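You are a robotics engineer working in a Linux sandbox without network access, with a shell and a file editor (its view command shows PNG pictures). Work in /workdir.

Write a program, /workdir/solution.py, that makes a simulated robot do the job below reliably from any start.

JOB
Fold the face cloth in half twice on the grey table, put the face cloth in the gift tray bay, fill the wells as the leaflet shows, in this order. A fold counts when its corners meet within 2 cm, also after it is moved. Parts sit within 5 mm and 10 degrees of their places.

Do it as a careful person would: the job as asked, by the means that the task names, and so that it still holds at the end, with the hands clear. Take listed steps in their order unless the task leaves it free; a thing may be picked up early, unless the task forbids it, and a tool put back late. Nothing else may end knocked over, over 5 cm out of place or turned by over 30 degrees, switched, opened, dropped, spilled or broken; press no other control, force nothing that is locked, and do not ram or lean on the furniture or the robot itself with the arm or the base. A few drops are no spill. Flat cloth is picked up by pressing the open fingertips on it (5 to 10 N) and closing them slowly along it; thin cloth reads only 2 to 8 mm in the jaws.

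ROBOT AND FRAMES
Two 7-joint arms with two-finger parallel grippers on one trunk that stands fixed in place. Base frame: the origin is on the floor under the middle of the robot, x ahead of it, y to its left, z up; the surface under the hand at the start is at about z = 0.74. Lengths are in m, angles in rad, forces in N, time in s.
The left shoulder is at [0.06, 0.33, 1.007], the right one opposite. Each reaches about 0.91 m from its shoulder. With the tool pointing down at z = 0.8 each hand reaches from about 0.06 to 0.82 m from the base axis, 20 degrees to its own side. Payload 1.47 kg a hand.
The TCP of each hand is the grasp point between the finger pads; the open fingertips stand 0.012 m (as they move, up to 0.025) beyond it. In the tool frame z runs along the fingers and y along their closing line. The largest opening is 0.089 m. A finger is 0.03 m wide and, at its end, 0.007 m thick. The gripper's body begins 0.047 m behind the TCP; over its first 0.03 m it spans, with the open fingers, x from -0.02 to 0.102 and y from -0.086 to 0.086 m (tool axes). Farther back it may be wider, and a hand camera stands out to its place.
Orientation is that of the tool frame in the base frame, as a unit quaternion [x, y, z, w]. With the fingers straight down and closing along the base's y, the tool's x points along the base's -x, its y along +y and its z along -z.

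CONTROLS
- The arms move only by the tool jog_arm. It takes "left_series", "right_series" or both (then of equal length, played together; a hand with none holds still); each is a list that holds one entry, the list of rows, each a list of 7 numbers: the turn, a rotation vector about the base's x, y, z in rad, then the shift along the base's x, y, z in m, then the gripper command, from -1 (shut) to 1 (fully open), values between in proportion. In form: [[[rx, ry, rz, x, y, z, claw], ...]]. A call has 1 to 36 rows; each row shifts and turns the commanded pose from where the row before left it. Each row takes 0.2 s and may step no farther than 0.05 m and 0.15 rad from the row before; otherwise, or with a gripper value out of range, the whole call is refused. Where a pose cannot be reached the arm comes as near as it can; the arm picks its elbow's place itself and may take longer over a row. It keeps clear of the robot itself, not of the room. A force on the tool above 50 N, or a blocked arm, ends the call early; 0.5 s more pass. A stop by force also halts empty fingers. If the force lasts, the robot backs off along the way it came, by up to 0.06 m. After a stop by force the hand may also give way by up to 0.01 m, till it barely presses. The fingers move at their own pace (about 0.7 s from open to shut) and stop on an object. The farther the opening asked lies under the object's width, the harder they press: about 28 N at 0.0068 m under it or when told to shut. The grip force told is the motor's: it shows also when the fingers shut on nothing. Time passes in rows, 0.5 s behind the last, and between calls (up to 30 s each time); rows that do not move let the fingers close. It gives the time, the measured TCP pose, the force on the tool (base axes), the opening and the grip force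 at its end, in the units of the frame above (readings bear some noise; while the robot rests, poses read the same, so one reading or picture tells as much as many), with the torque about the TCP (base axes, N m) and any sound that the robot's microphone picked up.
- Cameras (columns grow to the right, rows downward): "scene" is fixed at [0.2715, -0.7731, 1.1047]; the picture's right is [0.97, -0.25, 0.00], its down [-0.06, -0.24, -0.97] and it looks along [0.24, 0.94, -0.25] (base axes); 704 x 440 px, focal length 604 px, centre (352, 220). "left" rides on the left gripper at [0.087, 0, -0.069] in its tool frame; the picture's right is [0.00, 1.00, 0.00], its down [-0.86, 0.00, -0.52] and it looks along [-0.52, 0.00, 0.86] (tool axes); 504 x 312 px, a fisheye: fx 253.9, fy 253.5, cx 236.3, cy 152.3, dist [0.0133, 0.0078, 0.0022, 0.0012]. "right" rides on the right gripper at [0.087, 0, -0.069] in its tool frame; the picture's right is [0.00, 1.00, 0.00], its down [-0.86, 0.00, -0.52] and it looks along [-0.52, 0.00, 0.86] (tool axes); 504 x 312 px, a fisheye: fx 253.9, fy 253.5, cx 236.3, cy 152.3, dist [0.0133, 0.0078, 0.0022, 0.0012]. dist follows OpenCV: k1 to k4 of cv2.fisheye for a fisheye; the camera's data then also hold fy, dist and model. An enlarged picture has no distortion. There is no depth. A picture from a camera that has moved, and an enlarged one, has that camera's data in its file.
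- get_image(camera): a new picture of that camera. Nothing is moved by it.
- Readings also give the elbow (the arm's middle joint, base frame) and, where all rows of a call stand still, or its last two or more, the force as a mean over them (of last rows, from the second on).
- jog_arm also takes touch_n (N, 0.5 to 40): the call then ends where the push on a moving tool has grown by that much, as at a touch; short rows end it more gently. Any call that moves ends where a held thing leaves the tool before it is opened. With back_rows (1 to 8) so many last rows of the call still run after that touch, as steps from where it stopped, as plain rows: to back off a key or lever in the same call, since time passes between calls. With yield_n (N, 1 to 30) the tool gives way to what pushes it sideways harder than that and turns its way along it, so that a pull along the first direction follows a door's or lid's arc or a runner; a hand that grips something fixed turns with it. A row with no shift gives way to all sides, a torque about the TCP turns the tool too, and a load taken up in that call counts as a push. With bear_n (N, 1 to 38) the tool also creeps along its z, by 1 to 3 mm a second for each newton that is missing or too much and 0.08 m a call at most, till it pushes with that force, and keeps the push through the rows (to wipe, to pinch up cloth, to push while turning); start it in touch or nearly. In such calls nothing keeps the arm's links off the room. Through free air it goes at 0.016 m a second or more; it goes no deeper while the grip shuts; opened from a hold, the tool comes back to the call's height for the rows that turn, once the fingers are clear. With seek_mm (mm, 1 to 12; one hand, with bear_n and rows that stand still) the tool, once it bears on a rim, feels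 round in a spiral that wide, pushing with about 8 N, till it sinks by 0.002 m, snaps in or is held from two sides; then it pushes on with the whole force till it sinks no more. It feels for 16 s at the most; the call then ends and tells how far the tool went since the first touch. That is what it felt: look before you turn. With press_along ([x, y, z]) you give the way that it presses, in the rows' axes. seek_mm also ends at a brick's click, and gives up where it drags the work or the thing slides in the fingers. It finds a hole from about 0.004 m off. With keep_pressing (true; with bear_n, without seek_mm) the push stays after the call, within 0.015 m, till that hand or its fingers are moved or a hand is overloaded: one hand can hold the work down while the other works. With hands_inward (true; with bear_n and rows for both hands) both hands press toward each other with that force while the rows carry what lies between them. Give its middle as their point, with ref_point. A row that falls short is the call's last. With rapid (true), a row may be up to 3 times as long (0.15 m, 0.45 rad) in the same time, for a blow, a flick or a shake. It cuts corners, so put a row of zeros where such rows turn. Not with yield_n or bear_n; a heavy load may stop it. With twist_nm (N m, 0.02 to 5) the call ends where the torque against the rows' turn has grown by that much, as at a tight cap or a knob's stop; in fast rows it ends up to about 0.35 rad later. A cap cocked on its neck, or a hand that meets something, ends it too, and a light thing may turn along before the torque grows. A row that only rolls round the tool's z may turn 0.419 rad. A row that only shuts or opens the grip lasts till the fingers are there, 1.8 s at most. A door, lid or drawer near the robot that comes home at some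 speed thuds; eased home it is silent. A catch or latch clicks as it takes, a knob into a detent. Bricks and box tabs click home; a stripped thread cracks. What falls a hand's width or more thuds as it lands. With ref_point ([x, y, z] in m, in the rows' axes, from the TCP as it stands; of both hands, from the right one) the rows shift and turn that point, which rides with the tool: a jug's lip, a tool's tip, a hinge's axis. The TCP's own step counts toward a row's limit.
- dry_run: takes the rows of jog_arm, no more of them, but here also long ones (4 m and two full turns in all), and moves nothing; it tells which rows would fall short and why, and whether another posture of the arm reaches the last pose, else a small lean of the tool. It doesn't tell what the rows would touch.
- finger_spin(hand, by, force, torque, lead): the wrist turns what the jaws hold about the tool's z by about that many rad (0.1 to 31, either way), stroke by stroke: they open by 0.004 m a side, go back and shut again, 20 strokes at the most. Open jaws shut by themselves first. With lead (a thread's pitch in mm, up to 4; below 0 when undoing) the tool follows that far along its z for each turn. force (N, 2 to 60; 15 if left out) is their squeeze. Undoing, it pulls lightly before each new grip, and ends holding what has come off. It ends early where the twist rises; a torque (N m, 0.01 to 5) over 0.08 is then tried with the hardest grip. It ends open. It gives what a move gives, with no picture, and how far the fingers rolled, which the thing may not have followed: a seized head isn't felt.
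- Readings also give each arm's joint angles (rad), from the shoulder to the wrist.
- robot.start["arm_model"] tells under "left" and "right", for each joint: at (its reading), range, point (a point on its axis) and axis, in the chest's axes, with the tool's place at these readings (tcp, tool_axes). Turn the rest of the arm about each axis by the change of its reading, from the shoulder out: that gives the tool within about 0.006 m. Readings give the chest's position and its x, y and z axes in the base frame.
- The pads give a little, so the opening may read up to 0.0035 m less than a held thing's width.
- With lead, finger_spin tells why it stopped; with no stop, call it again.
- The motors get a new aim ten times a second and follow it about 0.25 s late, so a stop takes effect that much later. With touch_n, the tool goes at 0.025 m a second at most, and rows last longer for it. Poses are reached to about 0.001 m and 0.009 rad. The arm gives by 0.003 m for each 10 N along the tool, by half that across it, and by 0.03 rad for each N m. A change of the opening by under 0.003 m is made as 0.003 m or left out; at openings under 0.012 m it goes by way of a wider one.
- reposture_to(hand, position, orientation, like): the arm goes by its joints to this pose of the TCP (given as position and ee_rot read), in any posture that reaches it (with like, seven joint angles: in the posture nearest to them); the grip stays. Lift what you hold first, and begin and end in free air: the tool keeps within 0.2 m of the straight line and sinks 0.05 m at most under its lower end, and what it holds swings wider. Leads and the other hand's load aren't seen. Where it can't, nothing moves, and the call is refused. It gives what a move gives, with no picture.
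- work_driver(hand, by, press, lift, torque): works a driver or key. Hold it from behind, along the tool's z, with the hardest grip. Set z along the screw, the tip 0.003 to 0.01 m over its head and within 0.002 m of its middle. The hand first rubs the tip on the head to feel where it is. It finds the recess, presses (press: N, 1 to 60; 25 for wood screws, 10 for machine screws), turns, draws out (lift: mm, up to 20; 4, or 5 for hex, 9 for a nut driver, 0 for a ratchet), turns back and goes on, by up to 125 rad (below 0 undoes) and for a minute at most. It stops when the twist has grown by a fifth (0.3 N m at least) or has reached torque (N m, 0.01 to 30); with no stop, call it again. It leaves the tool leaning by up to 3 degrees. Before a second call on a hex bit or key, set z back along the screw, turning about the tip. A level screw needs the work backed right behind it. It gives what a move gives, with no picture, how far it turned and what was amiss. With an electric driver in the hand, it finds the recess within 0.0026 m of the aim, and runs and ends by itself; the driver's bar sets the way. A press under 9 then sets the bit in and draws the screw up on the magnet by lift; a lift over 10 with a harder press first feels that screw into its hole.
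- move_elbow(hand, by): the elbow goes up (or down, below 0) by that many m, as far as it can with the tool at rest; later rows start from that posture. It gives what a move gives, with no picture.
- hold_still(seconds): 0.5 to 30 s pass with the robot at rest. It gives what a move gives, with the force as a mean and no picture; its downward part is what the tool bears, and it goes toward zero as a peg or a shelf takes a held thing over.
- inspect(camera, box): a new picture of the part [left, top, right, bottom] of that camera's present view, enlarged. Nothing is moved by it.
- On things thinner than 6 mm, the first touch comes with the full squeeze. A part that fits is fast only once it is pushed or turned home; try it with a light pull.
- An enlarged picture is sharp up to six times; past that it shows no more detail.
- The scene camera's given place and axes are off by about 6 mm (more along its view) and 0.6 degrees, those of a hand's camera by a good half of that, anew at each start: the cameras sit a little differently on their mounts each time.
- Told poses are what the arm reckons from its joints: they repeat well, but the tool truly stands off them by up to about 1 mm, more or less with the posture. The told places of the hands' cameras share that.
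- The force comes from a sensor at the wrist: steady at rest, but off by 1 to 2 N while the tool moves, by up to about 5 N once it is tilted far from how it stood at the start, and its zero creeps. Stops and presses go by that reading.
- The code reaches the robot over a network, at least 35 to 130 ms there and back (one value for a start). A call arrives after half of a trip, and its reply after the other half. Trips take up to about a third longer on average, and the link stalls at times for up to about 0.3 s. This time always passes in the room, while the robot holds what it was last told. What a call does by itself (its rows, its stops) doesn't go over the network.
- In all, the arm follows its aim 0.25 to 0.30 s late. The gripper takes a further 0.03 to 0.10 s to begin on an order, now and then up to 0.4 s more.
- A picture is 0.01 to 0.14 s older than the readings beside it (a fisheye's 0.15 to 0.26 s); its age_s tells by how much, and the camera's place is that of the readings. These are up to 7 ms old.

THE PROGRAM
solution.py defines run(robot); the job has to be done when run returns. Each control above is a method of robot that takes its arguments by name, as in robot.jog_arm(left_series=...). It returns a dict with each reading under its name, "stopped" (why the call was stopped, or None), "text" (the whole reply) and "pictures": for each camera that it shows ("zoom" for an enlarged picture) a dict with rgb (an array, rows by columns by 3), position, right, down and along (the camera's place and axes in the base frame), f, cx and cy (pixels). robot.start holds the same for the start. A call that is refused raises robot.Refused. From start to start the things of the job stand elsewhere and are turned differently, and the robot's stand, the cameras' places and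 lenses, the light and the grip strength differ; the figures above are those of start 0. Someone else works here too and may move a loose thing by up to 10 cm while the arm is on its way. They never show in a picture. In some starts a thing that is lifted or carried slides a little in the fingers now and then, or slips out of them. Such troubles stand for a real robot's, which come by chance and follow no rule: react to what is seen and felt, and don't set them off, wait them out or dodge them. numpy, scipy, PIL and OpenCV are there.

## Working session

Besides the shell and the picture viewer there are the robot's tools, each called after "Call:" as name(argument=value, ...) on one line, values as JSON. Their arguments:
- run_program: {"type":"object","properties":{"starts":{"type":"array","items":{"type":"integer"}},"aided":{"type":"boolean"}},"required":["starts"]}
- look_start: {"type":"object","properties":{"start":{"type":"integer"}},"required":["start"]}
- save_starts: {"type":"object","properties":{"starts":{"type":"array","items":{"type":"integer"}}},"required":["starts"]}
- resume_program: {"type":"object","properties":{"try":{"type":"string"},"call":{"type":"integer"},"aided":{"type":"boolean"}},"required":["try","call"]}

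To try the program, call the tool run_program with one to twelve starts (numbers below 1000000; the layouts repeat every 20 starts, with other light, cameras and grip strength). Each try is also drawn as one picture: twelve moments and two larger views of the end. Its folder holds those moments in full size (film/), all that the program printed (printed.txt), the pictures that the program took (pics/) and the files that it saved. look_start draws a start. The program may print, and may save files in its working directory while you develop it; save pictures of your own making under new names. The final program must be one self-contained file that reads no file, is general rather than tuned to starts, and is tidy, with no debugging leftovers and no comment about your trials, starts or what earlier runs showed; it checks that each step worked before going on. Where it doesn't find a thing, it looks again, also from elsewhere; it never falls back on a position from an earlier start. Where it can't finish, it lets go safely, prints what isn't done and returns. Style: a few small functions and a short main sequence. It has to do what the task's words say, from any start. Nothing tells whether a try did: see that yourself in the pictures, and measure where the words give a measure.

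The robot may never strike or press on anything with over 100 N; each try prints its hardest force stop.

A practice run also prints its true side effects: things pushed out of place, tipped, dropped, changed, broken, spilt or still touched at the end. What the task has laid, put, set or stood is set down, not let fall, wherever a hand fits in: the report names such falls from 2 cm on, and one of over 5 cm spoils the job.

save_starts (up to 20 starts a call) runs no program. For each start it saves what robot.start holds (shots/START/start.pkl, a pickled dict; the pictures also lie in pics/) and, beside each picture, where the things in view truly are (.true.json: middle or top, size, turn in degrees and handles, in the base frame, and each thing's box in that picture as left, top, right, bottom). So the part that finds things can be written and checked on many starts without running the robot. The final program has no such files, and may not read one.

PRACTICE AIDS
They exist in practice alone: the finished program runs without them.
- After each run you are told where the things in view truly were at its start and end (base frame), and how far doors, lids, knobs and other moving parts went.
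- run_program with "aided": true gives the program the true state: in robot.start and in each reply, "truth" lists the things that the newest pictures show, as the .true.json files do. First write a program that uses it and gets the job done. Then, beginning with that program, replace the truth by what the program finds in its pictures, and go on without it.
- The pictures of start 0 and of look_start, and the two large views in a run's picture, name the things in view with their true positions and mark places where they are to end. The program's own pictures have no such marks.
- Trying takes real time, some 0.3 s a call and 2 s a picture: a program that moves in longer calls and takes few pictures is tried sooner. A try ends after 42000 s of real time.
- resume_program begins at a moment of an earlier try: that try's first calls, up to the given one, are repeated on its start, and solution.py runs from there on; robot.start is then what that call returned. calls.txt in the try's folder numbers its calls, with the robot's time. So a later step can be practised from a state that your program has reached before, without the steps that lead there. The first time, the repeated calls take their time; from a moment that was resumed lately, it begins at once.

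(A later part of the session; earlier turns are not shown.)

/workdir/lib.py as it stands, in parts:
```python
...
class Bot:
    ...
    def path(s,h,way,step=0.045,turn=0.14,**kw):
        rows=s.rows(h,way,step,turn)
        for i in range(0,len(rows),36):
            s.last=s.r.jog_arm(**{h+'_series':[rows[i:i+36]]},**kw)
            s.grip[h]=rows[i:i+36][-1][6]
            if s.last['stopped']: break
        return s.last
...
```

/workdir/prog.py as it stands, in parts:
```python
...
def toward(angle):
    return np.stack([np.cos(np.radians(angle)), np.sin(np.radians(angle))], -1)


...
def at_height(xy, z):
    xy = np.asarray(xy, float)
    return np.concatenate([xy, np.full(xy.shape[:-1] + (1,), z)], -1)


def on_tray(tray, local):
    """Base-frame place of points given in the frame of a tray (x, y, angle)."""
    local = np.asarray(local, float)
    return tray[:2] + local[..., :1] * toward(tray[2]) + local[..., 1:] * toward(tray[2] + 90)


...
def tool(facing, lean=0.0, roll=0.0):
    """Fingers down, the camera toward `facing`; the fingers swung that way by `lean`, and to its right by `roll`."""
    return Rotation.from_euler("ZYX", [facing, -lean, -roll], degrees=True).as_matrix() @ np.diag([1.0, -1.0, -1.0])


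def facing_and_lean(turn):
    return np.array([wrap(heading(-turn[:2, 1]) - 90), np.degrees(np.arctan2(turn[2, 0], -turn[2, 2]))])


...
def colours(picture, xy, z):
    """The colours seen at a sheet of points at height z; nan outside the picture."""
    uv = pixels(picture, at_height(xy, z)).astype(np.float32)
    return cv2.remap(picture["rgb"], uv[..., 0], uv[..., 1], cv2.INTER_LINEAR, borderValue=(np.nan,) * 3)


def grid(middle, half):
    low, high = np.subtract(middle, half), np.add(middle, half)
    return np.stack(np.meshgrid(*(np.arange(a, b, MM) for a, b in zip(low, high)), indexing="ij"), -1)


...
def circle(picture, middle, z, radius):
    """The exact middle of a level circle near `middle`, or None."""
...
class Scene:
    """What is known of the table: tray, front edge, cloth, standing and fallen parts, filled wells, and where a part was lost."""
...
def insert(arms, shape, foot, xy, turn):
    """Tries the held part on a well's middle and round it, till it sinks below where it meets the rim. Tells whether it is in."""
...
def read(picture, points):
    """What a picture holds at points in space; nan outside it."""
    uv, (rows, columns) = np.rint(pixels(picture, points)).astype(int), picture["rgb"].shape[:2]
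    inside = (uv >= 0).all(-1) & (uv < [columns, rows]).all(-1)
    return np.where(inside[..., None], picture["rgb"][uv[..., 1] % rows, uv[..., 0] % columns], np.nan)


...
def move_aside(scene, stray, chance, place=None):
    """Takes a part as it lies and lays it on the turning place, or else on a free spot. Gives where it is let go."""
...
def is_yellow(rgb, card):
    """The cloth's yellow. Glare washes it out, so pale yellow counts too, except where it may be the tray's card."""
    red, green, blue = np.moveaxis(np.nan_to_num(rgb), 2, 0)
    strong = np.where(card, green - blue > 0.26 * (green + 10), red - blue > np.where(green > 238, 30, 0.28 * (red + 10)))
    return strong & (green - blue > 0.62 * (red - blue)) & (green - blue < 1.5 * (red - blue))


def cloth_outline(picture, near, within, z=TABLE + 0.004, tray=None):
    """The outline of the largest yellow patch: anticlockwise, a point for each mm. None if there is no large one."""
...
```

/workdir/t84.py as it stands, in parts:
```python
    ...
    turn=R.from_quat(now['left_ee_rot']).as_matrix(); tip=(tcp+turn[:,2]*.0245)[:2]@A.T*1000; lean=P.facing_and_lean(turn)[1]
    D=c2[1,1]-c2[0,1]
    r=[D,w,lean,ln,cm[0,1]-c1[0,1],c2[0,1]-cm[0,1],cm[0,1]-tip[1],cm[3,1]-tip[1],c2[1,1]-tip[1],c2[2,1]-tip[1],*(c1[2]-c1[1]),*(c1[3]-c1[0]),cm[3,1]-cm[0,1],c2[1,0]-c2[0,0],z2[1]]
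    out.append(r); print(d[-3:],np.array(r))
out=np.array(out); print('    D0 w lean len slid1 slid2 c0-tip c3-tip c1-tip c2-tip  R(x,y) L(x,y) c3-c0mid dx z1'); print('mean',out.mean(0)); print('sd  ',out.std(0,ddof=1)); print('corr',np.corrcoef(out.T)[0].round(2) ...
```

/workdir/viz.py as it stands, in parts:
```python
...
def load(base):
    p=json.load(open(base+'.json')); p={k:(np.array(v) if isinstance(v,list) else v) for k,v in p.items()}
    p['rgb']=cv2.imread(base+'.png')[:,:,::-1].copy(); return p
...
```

```bash
cd /workdir && python - <<'E' 2>&1 | grep -v Warn
s=open('t84.py').read()
s=s.replace("    D=c2[1,1]-c2[0,1]\n","""    D=c2[1,1]-c2[0,1]
    def tipat(n):
        l=[x for x in T if x.startswith('%d jog'%n)][0]; return (np.array(ast.literal_eval(re.search(r'left_position: (\\[.*?\\])',l).group(1)))+turn[:,2]*.0245)[:2]@A.T*1000
    p0=tipat(n1+2); p1=tipat(mid-3)
    mid_est=p0[1]+113.5
""")
s=s.replace("r=[D,w,lean,ln,cm[0,1]-c1[0,1],c2[0,1]-cm[0,1],cm[0,1]-tip[1],cm[3,1]-tip[1],c2[1,1]-tip[1],c2[2,1]-tip[1],*(c1[2]-c1[1]),*(c1[3]-c1[0]),cm[3,1]-cm[0,1],c2[1,0]-c2[0,0],z2[1]]",
"r=[D,w,ln,p0[1]-c1[1,1],p1[1]-p0[1],c1[0,1]-mid_est,c1[0,1]-c1[1,1],cm[0,1]-tip[1],c2[1,1]-tip[1],c2[1,1]-tip[1]-(p0[1]-c1[1,1]),tip[1]-mid_est,al,c1[1,0]-p0[0],c1[0,0]-p0[0],c1[0,0]-c1[1,0]]")
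s=s.replace("D0 w lean len slid1 slid2 c0-tip c3-tip c1-tip c2-tip  R(x,y) L(x,y) c3-c0mid dx z1","D0 w len hem drift c0-mid c0-c1 c0-tip c1-tip excess tip-mid along c1x c0x skew")
exec(s)
E
```

```text
253 [  6.   10.9 284.5  29.8  -0.2 134.1 277.3  41.2  49.1  19.3  77.8  94.3  60.3  66.1   5.8]
258 [  9.   10.  283.4  29.7  -0.6 133.  276.2  43.   52.1  22.4  75.9  94.1  62.   68.8   6.8]
259 [  0.    9.9 283.6  27.1  -0.5 134.4 275.   46.2  47.2  20.1  73.2  91.8  62.6  66.2   3.6]
270 [  3.4  10.8 285.7  30.3  -0.3 134.2 278.   42.2  48.6  18.4  76.   94.6  56.9  68.2  11.3]
300 [ -6.2  10.8 281.1  21.9   0.3 138.9 274.3  48.8  43.6  21.7  76.2  93.1  65.7  67.5   1.8]
301 [ 11.3  10.5 284.9  29.7   0.1 134.1 277.3  41.7  52.9  23.2  77.3  94.9  58.5  67.2   8.7]
304 [  8.1   9.9 282.8  28.2  -1.  135.3 277.   44.   53.   24.8  75.2  92.6  62.6  69.2   6.6]
309 [ -0.9   9.2 281.7  27.2  -0.7 134.4 275.1  46.2  45.2  18.   73.2  93.2  62.1  68.4   6.4]
311 [ -5.8  10.4 284.   28.8  -0.  134.  276.3  50.8  46.   17.3  68.1  94.4  59.1  66.3   7.2]
312 [ -2.9   8.4 281.2  28.1  -0.7 134.5 276.1  46.1  43.2  15.1  72.4  94.3  59.7  68.4   8.7]
315 [  4.9  10.4 282.8  26.9  -0.2 136.8 277.2  46.2  52.1  25.2  75.6  92.8  63.6  67.2   3.5]
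317 [  3.4  10.8 284.8  30.3  -1.1 134.2 278.   43.8  47.2  16.8  74.3  94.4  57.4  67.7  10.4]
    D0 w len hem drift c0-mid c0-c1 c0-tip c1-tip excess tip-mid along c1x c0x skew
mean [  2.5  10.2 283.4  28.2  -0.4 134.8 276.5  45.   48.3  20.2  74.6  93.7  60.9  67.6   6.7]
sd   [5.7 0.7 1.5 2.3 0.4 1.6 1.2 2.9 3.6 3.3 2.6 1.  2.7 1.  2.8]
corr [10.   2.3  5.   5.8 -2.3 -4.   6.1 -8.5  9.1  5.7  6.7  1.8 -2.1  2.4  2.8]
```

```bash
cd /workdir && ls runs/042_start200 runs/041_start204 runs/038_start212; head -c 2500 runs/042_start200/log.txt; echo; head -c 1500 runs/041_start204/log.txt
```

```text
runs/038_start212:

runs/041_start204:

runs/042_start200:
head: cannot open 'runs/042_start200/log.txt' for reading: No such file or directory
head: cannot open 'runs/041_start204/log.txt' for reading: No such file or directory
```

```bash
cd /workdir && cat plain.py; for f in t7[1-9].py t8[0-2].py; do echo "## $f $(grep -c left_end $f) $(grep -c calibrate $f) $(head -c 200 $f | tr '\n' ';' | cut -c1-150)"; done; ls runs/048_start252 runs/048_start252/pics | head -20; ls runs/043_start240
```

```text
import json,cv2,numpy as np,glob, prog as P
def pic(run,n,hand='right'):
    d='runs/'+run+'/pics/'
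    j=json.load(open(d+'%03d_zoom.json'%n)); rgb=cv2.imread(d+'%03d_zoom.png'%n)[...,::-1]
    cast=P.colour_cast(cv2.imread(d+'000_%s.png'%hand)[...,::-1])
    j['position']=np.array(j['position']); j['axes']=P.camera_axes(j); j['hand']=hand; j['body']=j['axes']
    j['rgb']=P.without_cast(rgb,cast); return j
def numbers(run): return sorted(int(f.split('/')[-1].split('_')[0]) for f in glob.glob('runs/'+run+'/pics/*_zoom.json'))
## t71.py 0 0 from plain import *;import sys;run='048_start258'; tiles=[];print('cast',P.colour_cast(cv2.imread('runs/'+run+'/pics/000_left.png')[...,::-1]));for n 
## t72.py 0 0 from plain import *;import types;np.set_printoptions(suppress=True,precision=4,linewidth=200);run='048_start259';sc=P.Scene.__new__(P.Scene); sc.fille
## t73.py 0 0 from plain import *;np.set_printoptions(suppress=True,precision=4,linewidth=200);run='048_start259'; N=[n for n in numbers(run) if n>=760];gaps=[(a,b-
## t74.py 0 0 from plain import *;import sys;np.set_printoptions(suppress=True,precision=3,linewidth=200);# green-blue of blown pixels on tray and table;run='048_st
## t75.py 0 0 import cv2,glob,numpy as np;for d in sorted(glob.glob('runs/048*'))+sorted(glob.glob('shots/*'),key=lambda s:int(s[6:])):;    o=[];    for h in('left'
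## t76.py 0 0 from plain import *;import final_048 as Q, sys;for run in sorted(glob.glob('runs/048*')):;    run=run[5:]; N=numbers(run); tray=P.find_tray(pic(run,N[
## t77.py 2 0 from plain import *;import sys;np.set_printoptions(suppress=True,precision=1,linewidth=200);D={252:3,253:9,274:-6,255:-3,256:-2,257:6,260:-6,261:4,264
## t78.py 0 0 import re;D={252:3,253:9,274:-6,255:-3,256:-2,257:6,260:-6,261:4,264:-4,259:5,270:-14};for s in sorted(D,key=D.get):;    L=[l.split() for l in open('r
## t79.py 0 0 from plain import *;import final_048 as Q,sys;np.set_printoptions(suppress=True,precision=3,linewidth=200);run='048_start259'; N=numbers(run);sc=P.Sce
## t80.py 0 0 from plain import *;import pickle;np.set_printoptions(suppress=True,precision=2,linewidth=200);def feats(ps,at,ground):;    xy=P.grid(at,0.03); c=(sli
## t81.py 0 0 from plain import *;import final_048 as Q;np.set_printoptions(suppress=True,precision=2,linewidth=200);def vials(M,ps,mid,half,least,ground=P.TABLE):;
## t82.py 0 0 from plain import *;import time;np.set_printoptions(suppress=True,precision=3,linewidth=200);# fit on upright talls in their wells, and on nothing;for
runs/048_start252:
calls.txt
film
film.png
pics
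printed.txt
solution.py

runs/048_start252/pics:
000_left.json
000_left.png
000_right.json
000_right.png
000_scene.json
000_scene.png
005_zoom.json
005_zoom.png
008_zoom.json
008_zoom.png
012_zoom.json
```

```bash
cd /workdir && cat t77.py | cut -c1-260; python t77.py 2>&1 | tail -14
```

```text
from plain import *
import sys
np.set_printoptions(suppress=True,precision=1,linewidth=200)
D={252:3,253:9,274:-6,255:-3,256:-2,257:6,260:-6,261:4,264:-4,259:5,270:-14}
S={252:(110,124,133,149),253:(110,124,134,149),255:(97,111,120,136),256:(98,112,122,138),257:(109,124,133,148),259:(121,135,144,159),260:(120,134,143,158),261:(97,112,121,137),264:(113,127,137,152),270:(122,136,146,161),274:(343,356,364,378)}
rows=[]
def top(p,c,half,z,k=2):
    xy=P.grid(c,half); xy=cv2.resize(xy,None,fx=k,fy=k); im=np.nan_to_num(P.colours(p,xy,z))[::-1,::-1,::-1]
    return np.clip(im*1.0,0,255).astype(np.uint8).copy()
for s in sorted(D,key=D.get):
    run='048_start%d'%s; N=numbers(run); a,b,c,d=S[s]; e=[n for n in N if a<n<b][0]
    cl=[]
    for n in (a,b,c,d):
        p=pic(run,n,'left'); m=P.places(p,np.array(p['rgb'].shape[1::-1])/2,P.TABLE); cl.append((p,P.as_cloth(p,P.cloth_outline(p,m,.2,.75,None if n!=d else np.r_[m-[0,.149],0]),90)))
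    strip=cl[0][1]; pe=pic(run,e,'left')
    class A: 
        def picture(self,*a): return pe
    le=P.left_end(A(),strip); ax=P.toward(strip.along)
    sq=cl[1][1]
    print(s,'D',D[s],'strip l %.0f w %.0f ang %.1f'%(strip.length*1e3,strip.width*1e3,strip.along),'left_end %.1f (drawn in %.1f)'%(le*1e3,(strip.length/2-le)*1e3),'square l %.1f w %.1f ang %.1f'%(sq.length*1e3,sq.width*1e3,sq.along),'open end %.1f spine %.1f'
    if s in map(int,sys.argv[1:]):
        t=[top(cl[0][0],strip.middle,(.09,.16),.75),top(pe,strip.middle+.09*ax,(.09,.07),.751)]+[top(p,q.middle,(.09,.09),.755) for p,q in cl[1:]]
        t=np.hstack([x[:360] for x in t])[:,:1990]; cv2.putText(t,'%d D=%d'%(s,D[s]),(3,18),0,0.6,(0,0,255),2); rows.append(t)
cv2.imwrite('v/b.png',np.vstack(rows))
256 D -2 strip l 284 w 139 ang 96.6 left_end 125.2 (drawn in 16.8) square l 148.9 w 141.1 ang 95.1 open end 138.4 spine -10.5 brink l 141.1 w 149.0 bay l 150.8 w 144.0
252 D 3 strip l 280 w 136 ang 94.1 left_end 125.3 (drawn in 14.8) square l 145.9 w 140.4 ang 92.6 open end 136.8 spine -9.1 brink l 139.0 w 146.0 bay l 150.7 w 142.5
261 D 4 strip l 282 w 137 ang 94.2 left_end 124.2 (drawn in 16.8) square l 148.4 w 142.0 ang 93.2 open end 140.5 spine -7.9 brink l 139.4 w 148.2 bay l 153.4 w 143.2
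259 D 5 strip l 281 w 136 ang 94.4 left_end 123.2 (drawn in 17.3) square l 145.7 w 139.4 ang 92.8 open end 138.1 spine -7.7 brink l 138.7 w 145.1 bay l 149.9 w 140.8
257 D 6 strip l 281 w 137 ang 94.3 left_end 123.1 (drawn in 17.5) square l 146.4 w 139.2 ang 92.8 open end 137.9 spine -8.4 brink l 138.6 w 146.0 bay l 151.6 w 141.7
253 D 9 strip l 285 w 139 ang 93.9 left_end 126.2 (drawn in 16.3) square l 149.3 w 141.9 ang 92.4 open end 141.8 spine -7.5 brink l 141.2 w 149.1 bay l 154.4 w 143.7
Traceback (most recent call last):
  File "/workdir/t77.py", line 24, in <module>
    cv2.imwrite('v/b.png',np.vstack(rows))
                          ~~~~~~~~~^^^^^^
ValueError: need at least one array to concatenate
```

```bash
cd /workdir && python t77.py 2>&1 | head -5
```

```text
270 D -14 strip l 286 w 139 ang 94.2 left_end 126.7 (drawn in 16.1) square l 148.6 w 142.0 ang 92.6 open end 137.0 spine -11.6 brink l 140.7 w 147.7 bay l 149.1 w 145.5
274 D -6 strip l 282 w 140 ang 92.4 left_end 127.1 (drawn in 13.9) square l 146.6 w 145.3 ang 92.9 open end 137.6 spine -9.0 brink l 143.2 w 147.2 bay l 152.0 w 146.8
260 D -6 strip l 283 w 138 ang 95.0 left_end 125.3 (drawn in 16.4) square l 147.8 w 140.2 ang 93.1 open end 138.6 spine -9.1 brink l 139.5 w 147.0 bay l 148.9 w 143.3
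264 D -4 strip l 282 w 137 ang 94.8 left_end 124.9 (drawn in 16.3) square l 146.7 w 138.7 ang 93.4 open end 136.9 spine -9.8 brink l 138.2 w 146.0 bay l 148.4 w 143.2
255 D -3 strip l 281 w 138 ang 92.7 left_end 124.9 (drawn in 15.4) square l 147.7 w 141.4 ang 91.7 open end 140.4 spine -7.3 brink l 139.1 w 147.2 bay l 150.3 w 142.9
```

```bash
cd /workdir && cat > t85.py <<'E'
import pickle,numpy as np,prog as P,cv2,sys
np.set_printoptions(suppress=True,precision=1,linewidth=200)
rows=pickle.load(open('v/rows050.pkl','rb')); res=[]; tiles=[]
for d,roll,st,cu in rows:
    r=[st[1][0][2],st[1][0][1]]
    for (n,sl,ok),head in zip(cu,(112,120,138)):
        p=pickle.load(open(d+'/pic_%03d.pkl'%int(n),'rb'))[0]; p['rgb']=p['rgb'].astype(np.float32); c=p['point'][:2]
        o=P.cloth_outline(p,c,0.06,P.TABLE+.002)
        low=o[(o@P.toward(head)).argmax()]; near=o[o[:,1]>low[1]-0.024*np.tan(np.radians(-int(sl)))]
        r.append((low[0]-near[:,0].min())*1000)
        if sl=='-62':
            xy=P.grid(c,.06); im=np.clip(np.nan_to_num(P.colours(p,cv2.resize(xy,None,fx=3,fy=3),P.TABLE+.002)),0,255).astype(np.uint8).copy()
            for q in o[::2]: cv2.circle(im,tuple(int(v) for v in ((q-xy[0,0])*3000+1)[::-1]),1,(255,0,255),-1)
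            cv2.circle(im,tuple(int(v) for v in ((low-xy[0,0])*3000+1)[::-1]),4,(255,0,0),1); cv2.putText(im,d[-3:],(3,18),0,.6,(255,0,0),2); tiles.append(im[...,::-1])
    res.append(r); print(d[-3:],np.array(r))
res=np.array(res)
for k in (2,3,4): print('vs a',(res[:,k]-res[:,0]).mean().round(1),(res[:,k]-res[:,0]).std(ddof=1).round(2),'fit D',np.polyfit(res[:,k],res[:,1],1).round(2).tolist(),np.std(res[:,1]-np.polyval(np.polyfit(res[:,k],res[:,1],1),res[:,k]),ddof=2).round(2))
cv2.imwrite('v/a.png',np.vstack([np.hstack(tiles[i:i+4]) for i in (0,4,8)]))
E
python t85.py 2>&1 | grep -v Warn
```

```text
Traceback (most recent call last):
  File "/workdir/t85.py", line 9, in <module>
    low=o[(o@P.toward(head)).argmax()]; near=o[o[:,1]>low[1]-0.024*np.tan(np.radians(-int(sl)))]
           ~^~~~~~~~~~~~~~~
ValueError: matmul: Input operand 0 does not have enough dimensions (has 0, gufunc core with signature (n?,k),(k,m?)->(n?,m?) requires 1)
```

View /workdir/v/a.png

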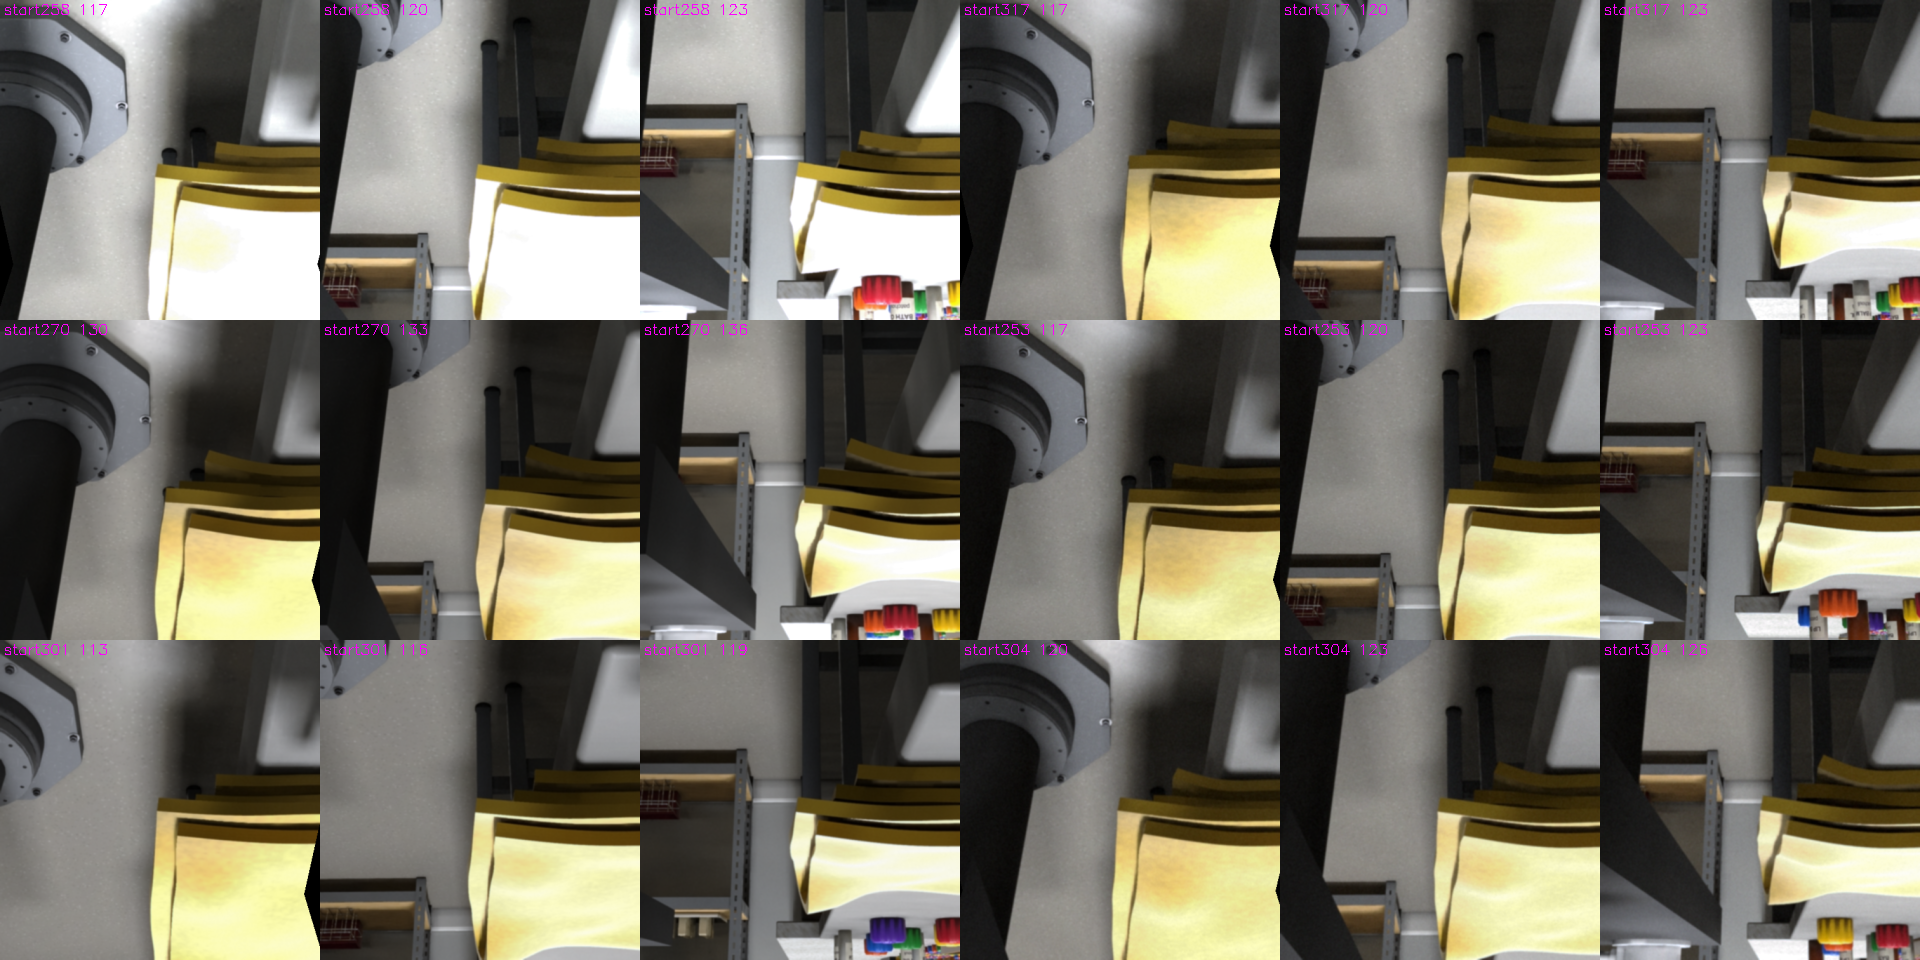

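```bash
cd /workdir && cat > t85.py <<'E'
import pickle,numpy as np,prog as P,cv2,sys
np.set_printoptions(suppress=True,precision=1,linewidth=200)
rows=pickle.load(open('v/rows050.pkl','rb')); res=[]; tiles=[]
for d,roll,st,cu in rows:
    r=[st[1][0][2],st[1][0][1]]
    for (n,sl,ok),head in zip(cu,(110,118,135)):
        p=pickle.load(open(d+'/pic_%03d.pkl'%int(n),'rb'))[0]; p['rgb']=p['rgb'].astype(np.float32); c=p['point'][:2]
        xy=P.grid(c,(.04,.05)); m=cv2.medianBlur(P.is_yellow(P.colours(p,xy,P.TABLE),False).astype(np.uint8),3)>0; o=xy[m]
        low=o[(o@P.toward(head)).argmax()]; near=o[o[:,1]>low[1]-0.022*np.tan(np.radians(-int(sl)))]
        r.append((low[0]-near[:,0].min())*1000)
        if sl=='-62':
            im=np.clip(np.nan_to_num(P.colours(p,cv2.resize(xy,None,fx=4,fy=4),P.TABLE)),0,255).astype(np.uint8).copy()
            cs=cv2.findContours(cv2.resize(m.astype(np.uint8),None,fx=4,fy=4,interpolation=0),cv2.RETR_LIST,1)[0]; cv2.drawContours(im,cs,-1,(255,0,255),1)
            cv2.circle(im,tuple(int(v) for v in ((low-xy[0,0])*4000+2)[::-1]),5,(255,0,0),2); cv2.putText(im,d[-3:],(3,18),0,.6,(255,0,0),2); tiles.append(im[...,::-1])
    res.append(r); print(d[-3:],np.array(r))
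res=np.array(res)
for k in (2,3,4): print('vs a',(res[:,k]-res[:,0]).mean().round(1),(res[:,k]-res[:,0]).std(ddof=1).round(2),'fit D',np.polyfit(res[:,k],res[:,1],1).round(2).tolist(),np.std(res[:,1]-np.polyval(np.polyfit(res[:,k],res[:,1],1),res[:,k]),ddof=2).round(2))
cv2.imwrite('v/a.png',np.vstack([np.hstack(tiles[i:i+4]) for i in (0,4,8)]))
E
python t85.py 2>&1 | grep -v Warn
```

```text
253 [14.1  7.  16.  17.  13. ]
258 [19. 11. 20. 20. 13.]
259 [10.  1. 12. 11.  0.]
270 [13.   5.9 14.  15.   0. ]
300 [ 8.  -3.9  9.   9.   0. ]
301 [18. 12. 20. 19. 15.]
304 [18. 10. 19. 20.  0.]
309 [11.  2. 12. 12.  0.]
311 [ 9.  -0.1 11.  10.   8. ]
312 [10. -0. 10. 10.  0.]
315 [16.  7. 17. 18.  1.]
317 [13.   4.9 14.  15.  11. ]
vs a 1.2 0.61 fit D [1.26, -13.58] 1.0
vs a 1.4 0.79 fit D [1.17, -12.43] 1.21
vs a -8.2 5.66 fit D [0.42, 2.58] 4.41
Traceback (most recent call last):
  File "/workdir/t85.py", line 18, in <module>
    cv2.imwrite('v/a.png',np.vstack([np.hstack(tiles[i:i+4]) for i in (0,4,8)]))
                                     ~~~~~~~~~^^^^^^^^^^^^^^
ValueError: all the input array dimensions except for the concatenation axis must match exactly, but along dimension 0, the array at index 0 has size 320 and the array at index 3 has size 324
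```

View /workdir/v/a.png

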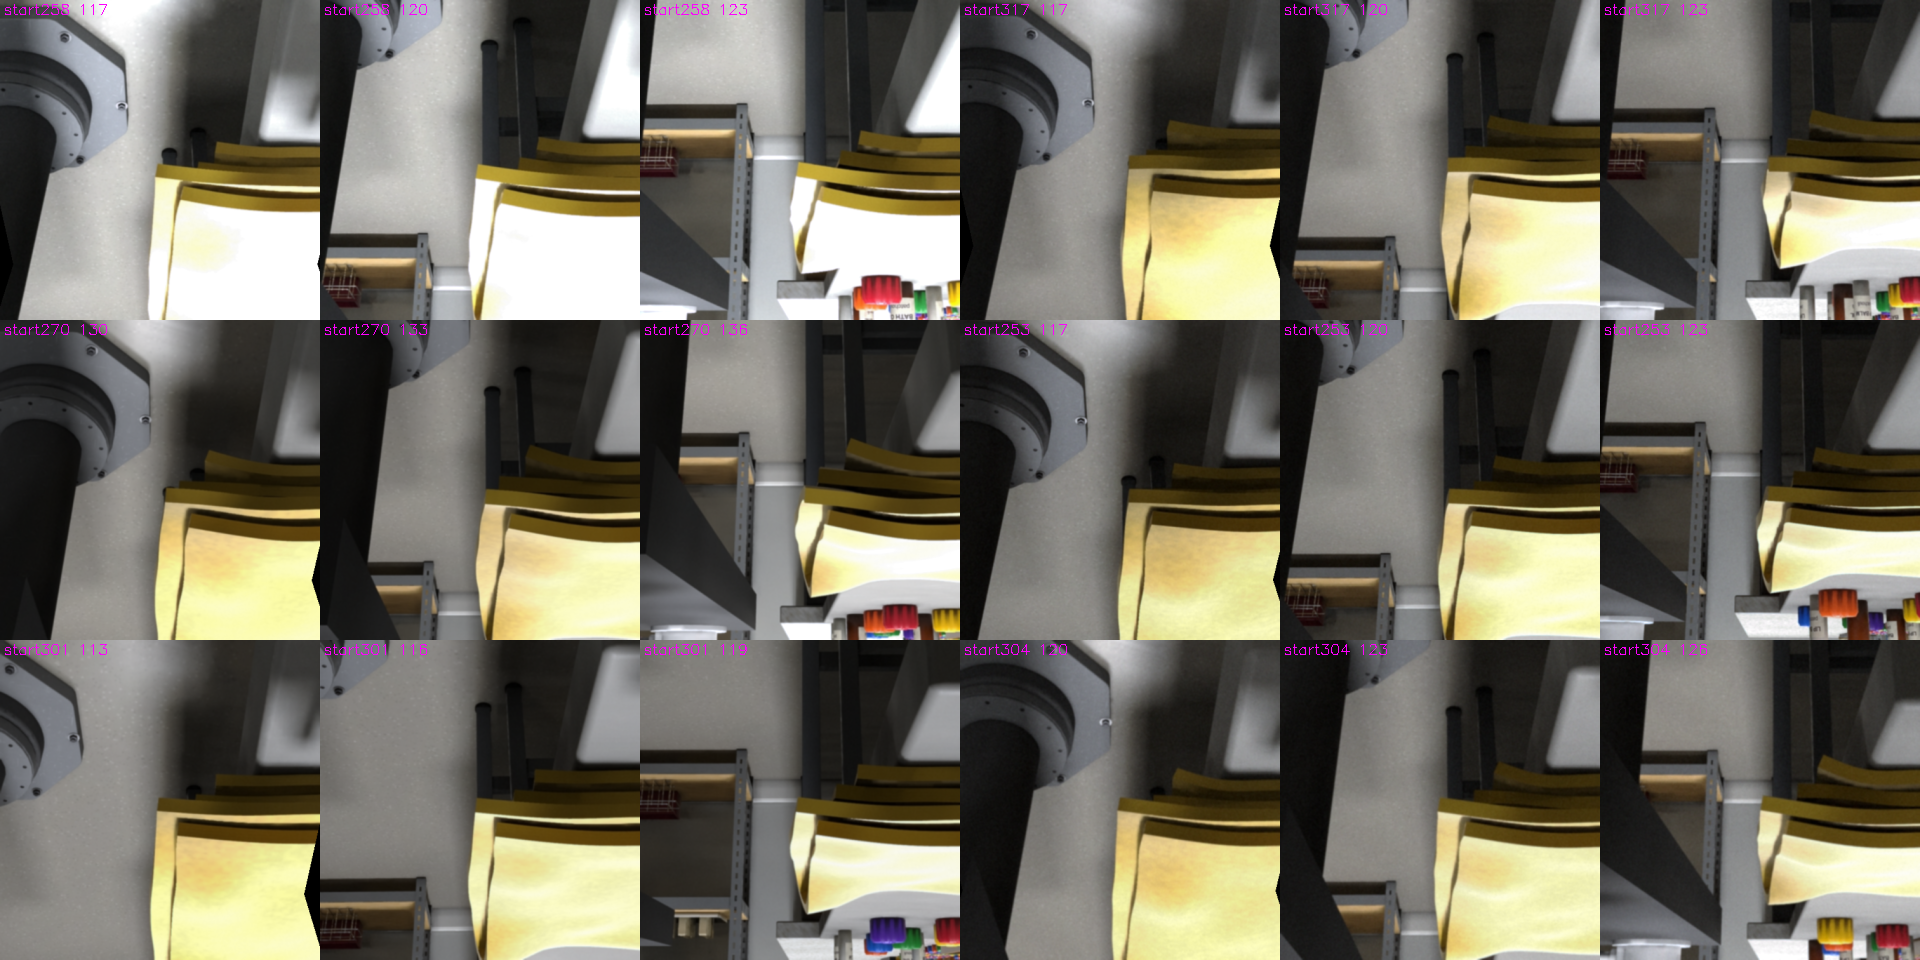

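```bash
cd /workdir && cat > t86.py <<'E'
import pickle,numpy as np,prog as P,glob,sys
np.set_printoptions(suppress=True,precision=4,linewidth=200)
def load(d,n): return pickle.load(open(d+'/pic_%03d.pkl'%n,'rb'))
for d in sorted(glob.glob('runs/050_*')):
    last=None
    for f in sorted(glob.glob(d+'/pic_*.pkl')):
        n=int(f[-7:-4])
        if n<200 and d[-3:]!='309': continue
        t=[x for x in pickle.load(open(f,'rb'))[1] or [] if x['name']=='gift tray']
        if t:
            c=np.r_[t[0]['centre'][:2],t[0]['yaw']/1000]
            if last is not None and abs(c-last).max()>0.003: print(d[-3:],n,last,'->',c)
            last=c
E
python t86.py; python - <<'E'
import pickle
for n in (567,577):
    p,t,now=pickle.load(open('/workdir/runs/050_start309/pic_%03d.pkl'%n,'rb'))
    for x in t:
        if 'balm' in x['name']: print(n,x)
E
```

```text
309 583 [ 0.626 -0.037 -0.09 ] -> [ 0.57  -0.036 -0.104]
309 617 [ 0.57  -0.036 -0.104] -> [ 0.573 -0.037 -0.103]
315 316 [ 0.626 -0.037 -0.09 ] -> [ 0.442 -0.035 -0.051]
315 360 [ 0.441 -0.036 -0.052] -> [ 0.414 -0.038 -0.059]
567 {'name': 'lip balm stick', 'centre': [0.418, 0.056, 0.772], 'size': [0.018, 0.018, 0.064], 'yaw': -143.0, 'tilt': 0, 'foot_top_z': [0.74, 0.804]}
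567 {'name': 'lip balm stick', 'centre': [0.472, 0.104, 0.772], 'size': [0.018, 0.018, 0.064], 'yaw': -137.0, 'tilt': 0, 'foot_top_z': [0.74, 0.804]}
567 {'name': 'lip balm stick', 'centre': [0.621, -0.203, 0.772], 'size': [0.018, 0.018, 0.064], 'yaw': 11.0, 'tilt': 67, 'foot_top_z': [0.748, 0.795]}
577 {'name': 'lip balm stick', 'centre': [0.418, 0.056, 0.772], 'size': [0.018, 0.018, 0.064], 'yaw': -143.0, 'tilt': 0, 'foot_top_z': [0.74, 0.804]}
577 {'name': 'lip balm stick', 'centre': [0.472, 0.104, 0.772], 'size': [0.018, 0.018, 0.064], 'yaw': -137.0, 'tilt': 0, 'foot_top_z': [0.74, 0.804]}
577 {'name': 'lip balm stick', 'centre': [0.442, -0.175, 0.773], 'size': [0.018, 0.018, 0.064], 'yaw': 0.0, 'tilt': 90, 'foot_top_z': [0.76, 0.786]}
```

```bash
cd /workdir && cat > mock.py <<'E'
import pickle,numpy as np,prog as P
np.set_printoptions(suppress=True,precision=4,linewidth=200)
class Arms:
    def __init__(s): s.tcp=np.array([.5,-.2,.95]); s.turn=P.tool(0); s.w=.088; s.asked={'right':.088}; s.now={'stopped':None,'time':0}; s.ways=[]; s.held=.02
    def pose(s,h): return s.tcp,s.turn
    def width(s,h): return s.w
    def arrived(s,*a): return True
    def move(s,ways,**k):
        for v in ways['right']:
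            if v.tcp is not None: s.tcp=np.array(v.tcp)
            if v.turn is not None: s.turn=v.turn
            if v.opening is not None: s.w=v.opening or s.held
        s.ways.append(ways['right']); return False
    def travel(s,right): s.move({'right':[right]})
def scene(d,n):
    kind,near,standing=pickle.load(open('runs/%s/fit_%03d.pkl'%(d,n),'rb')); p,t,now=pickle.load(open('runs/%s/pic_%03d.pkl'%(d,n),'rb'))
    t0=pickle.load(open('runs/%s/pic_004.pkl'%d,'rb'))[1]; tr=[x for x in t0 if x['name']=='gift tray'][0]
    sc=P.Scene.__new__(P.Scene); sc.arms=Arms(); sc.tray=np.r_[tr['centre'][0],tr['centre'][1]-.0715,0]; sc.edge=tr['centre'][0]+.083-.37; sc.fallen=[]; sc.parts=[]; sc.filled=[]
    sc.standing=lambda:standing; sc.cloth=P.on_tray(sc.tray,P.BAY_MIDDLE)+P.grid((0,0),.06)[::20,::20].reshape(-1,2); return sc
def stray(kind,mm,tilt,head): return P.Stray(kind,np.array(mm)/1000+[0,0,.74],P.at_height(np.sin(np.radians(tilt))*P.toward(head),np.cos(np.radians(tilt))))
E
python - <<'E'
import sys; sys.path.insert(0,'/workdir')
from mock import *
sc=scene('050_start309',567); s=stray('balm',[620,-203,32],113,89); sc.arms.held=.018
P.move_aside(sc,s,np.random.default_rng(0),np.array([.4441,-.1794]))
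for w in sc.arms.ways:
    print('call')
    for v in w: print('  ',v.tcp,None if v.turn is None else P.facing_and_lean(v.turn).round(),v.opening)
E
```

```text
call
   [ 0.6197 -0.2214  0.88  ] [89.  0.] 0.036
call
   [ 0.6197 -0.2214  0.84  ] [89.  0.] None
   None None None
call
   [ 0.6197 -0.2214  0.7928] [89.  0.] None
call
   None None 0.0
   None None None
call
   [ 0.6197 -0.2214  0.8128] None None
   [ 0.6197 -0.2214  0.8126] [89.  0.] None
   [ 0.6074 -0.2245  0.8121] [89.  2.] None
   [ 0.5952 -0.2274  0.8109] [89.  3.] None
   [ 0.583  -0.2299  0.8096] [89.  5.] None
   [ 0.5709 -0.232   0.8084] [89.  6.] None
   [ 0.5588 -0.2333  0.8071] [89.  8.] None
   [ 0.5469 -0.2339  0.8122] [89.  9.] None
   [ 0.5351 -0.2337  0.8116] [89. 11.] None
   [ 0.5234 -0.2325  0.811 ] [90. 12.] None
   [ 0.5118 -0.2305  0.8096] [90. 14.] None
   [ 0.5003 -0.2277  0.8039] [90. 15.] None
   [ 0.4889 -0.2241  0.7841] [90. 17.] None
   [ 0.4776 -0.2198  0.7843] [90. 18.] None
   [ 0.4664 -0.215   0.7844] [90. 20.] None
   [ 0.4552 -0.2098  0.7845] [90. 21.] None
   [ 0.4441 -0.2045  0.7839] [90. 23.] None
   None None None
call
   [ 0.4441 -0.2045  0.752 ] [90. 23.] None
call
   None None 0.024999999999999998
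   None None None
   [ 0.4441 -0.2045  0.86  ] None None
```

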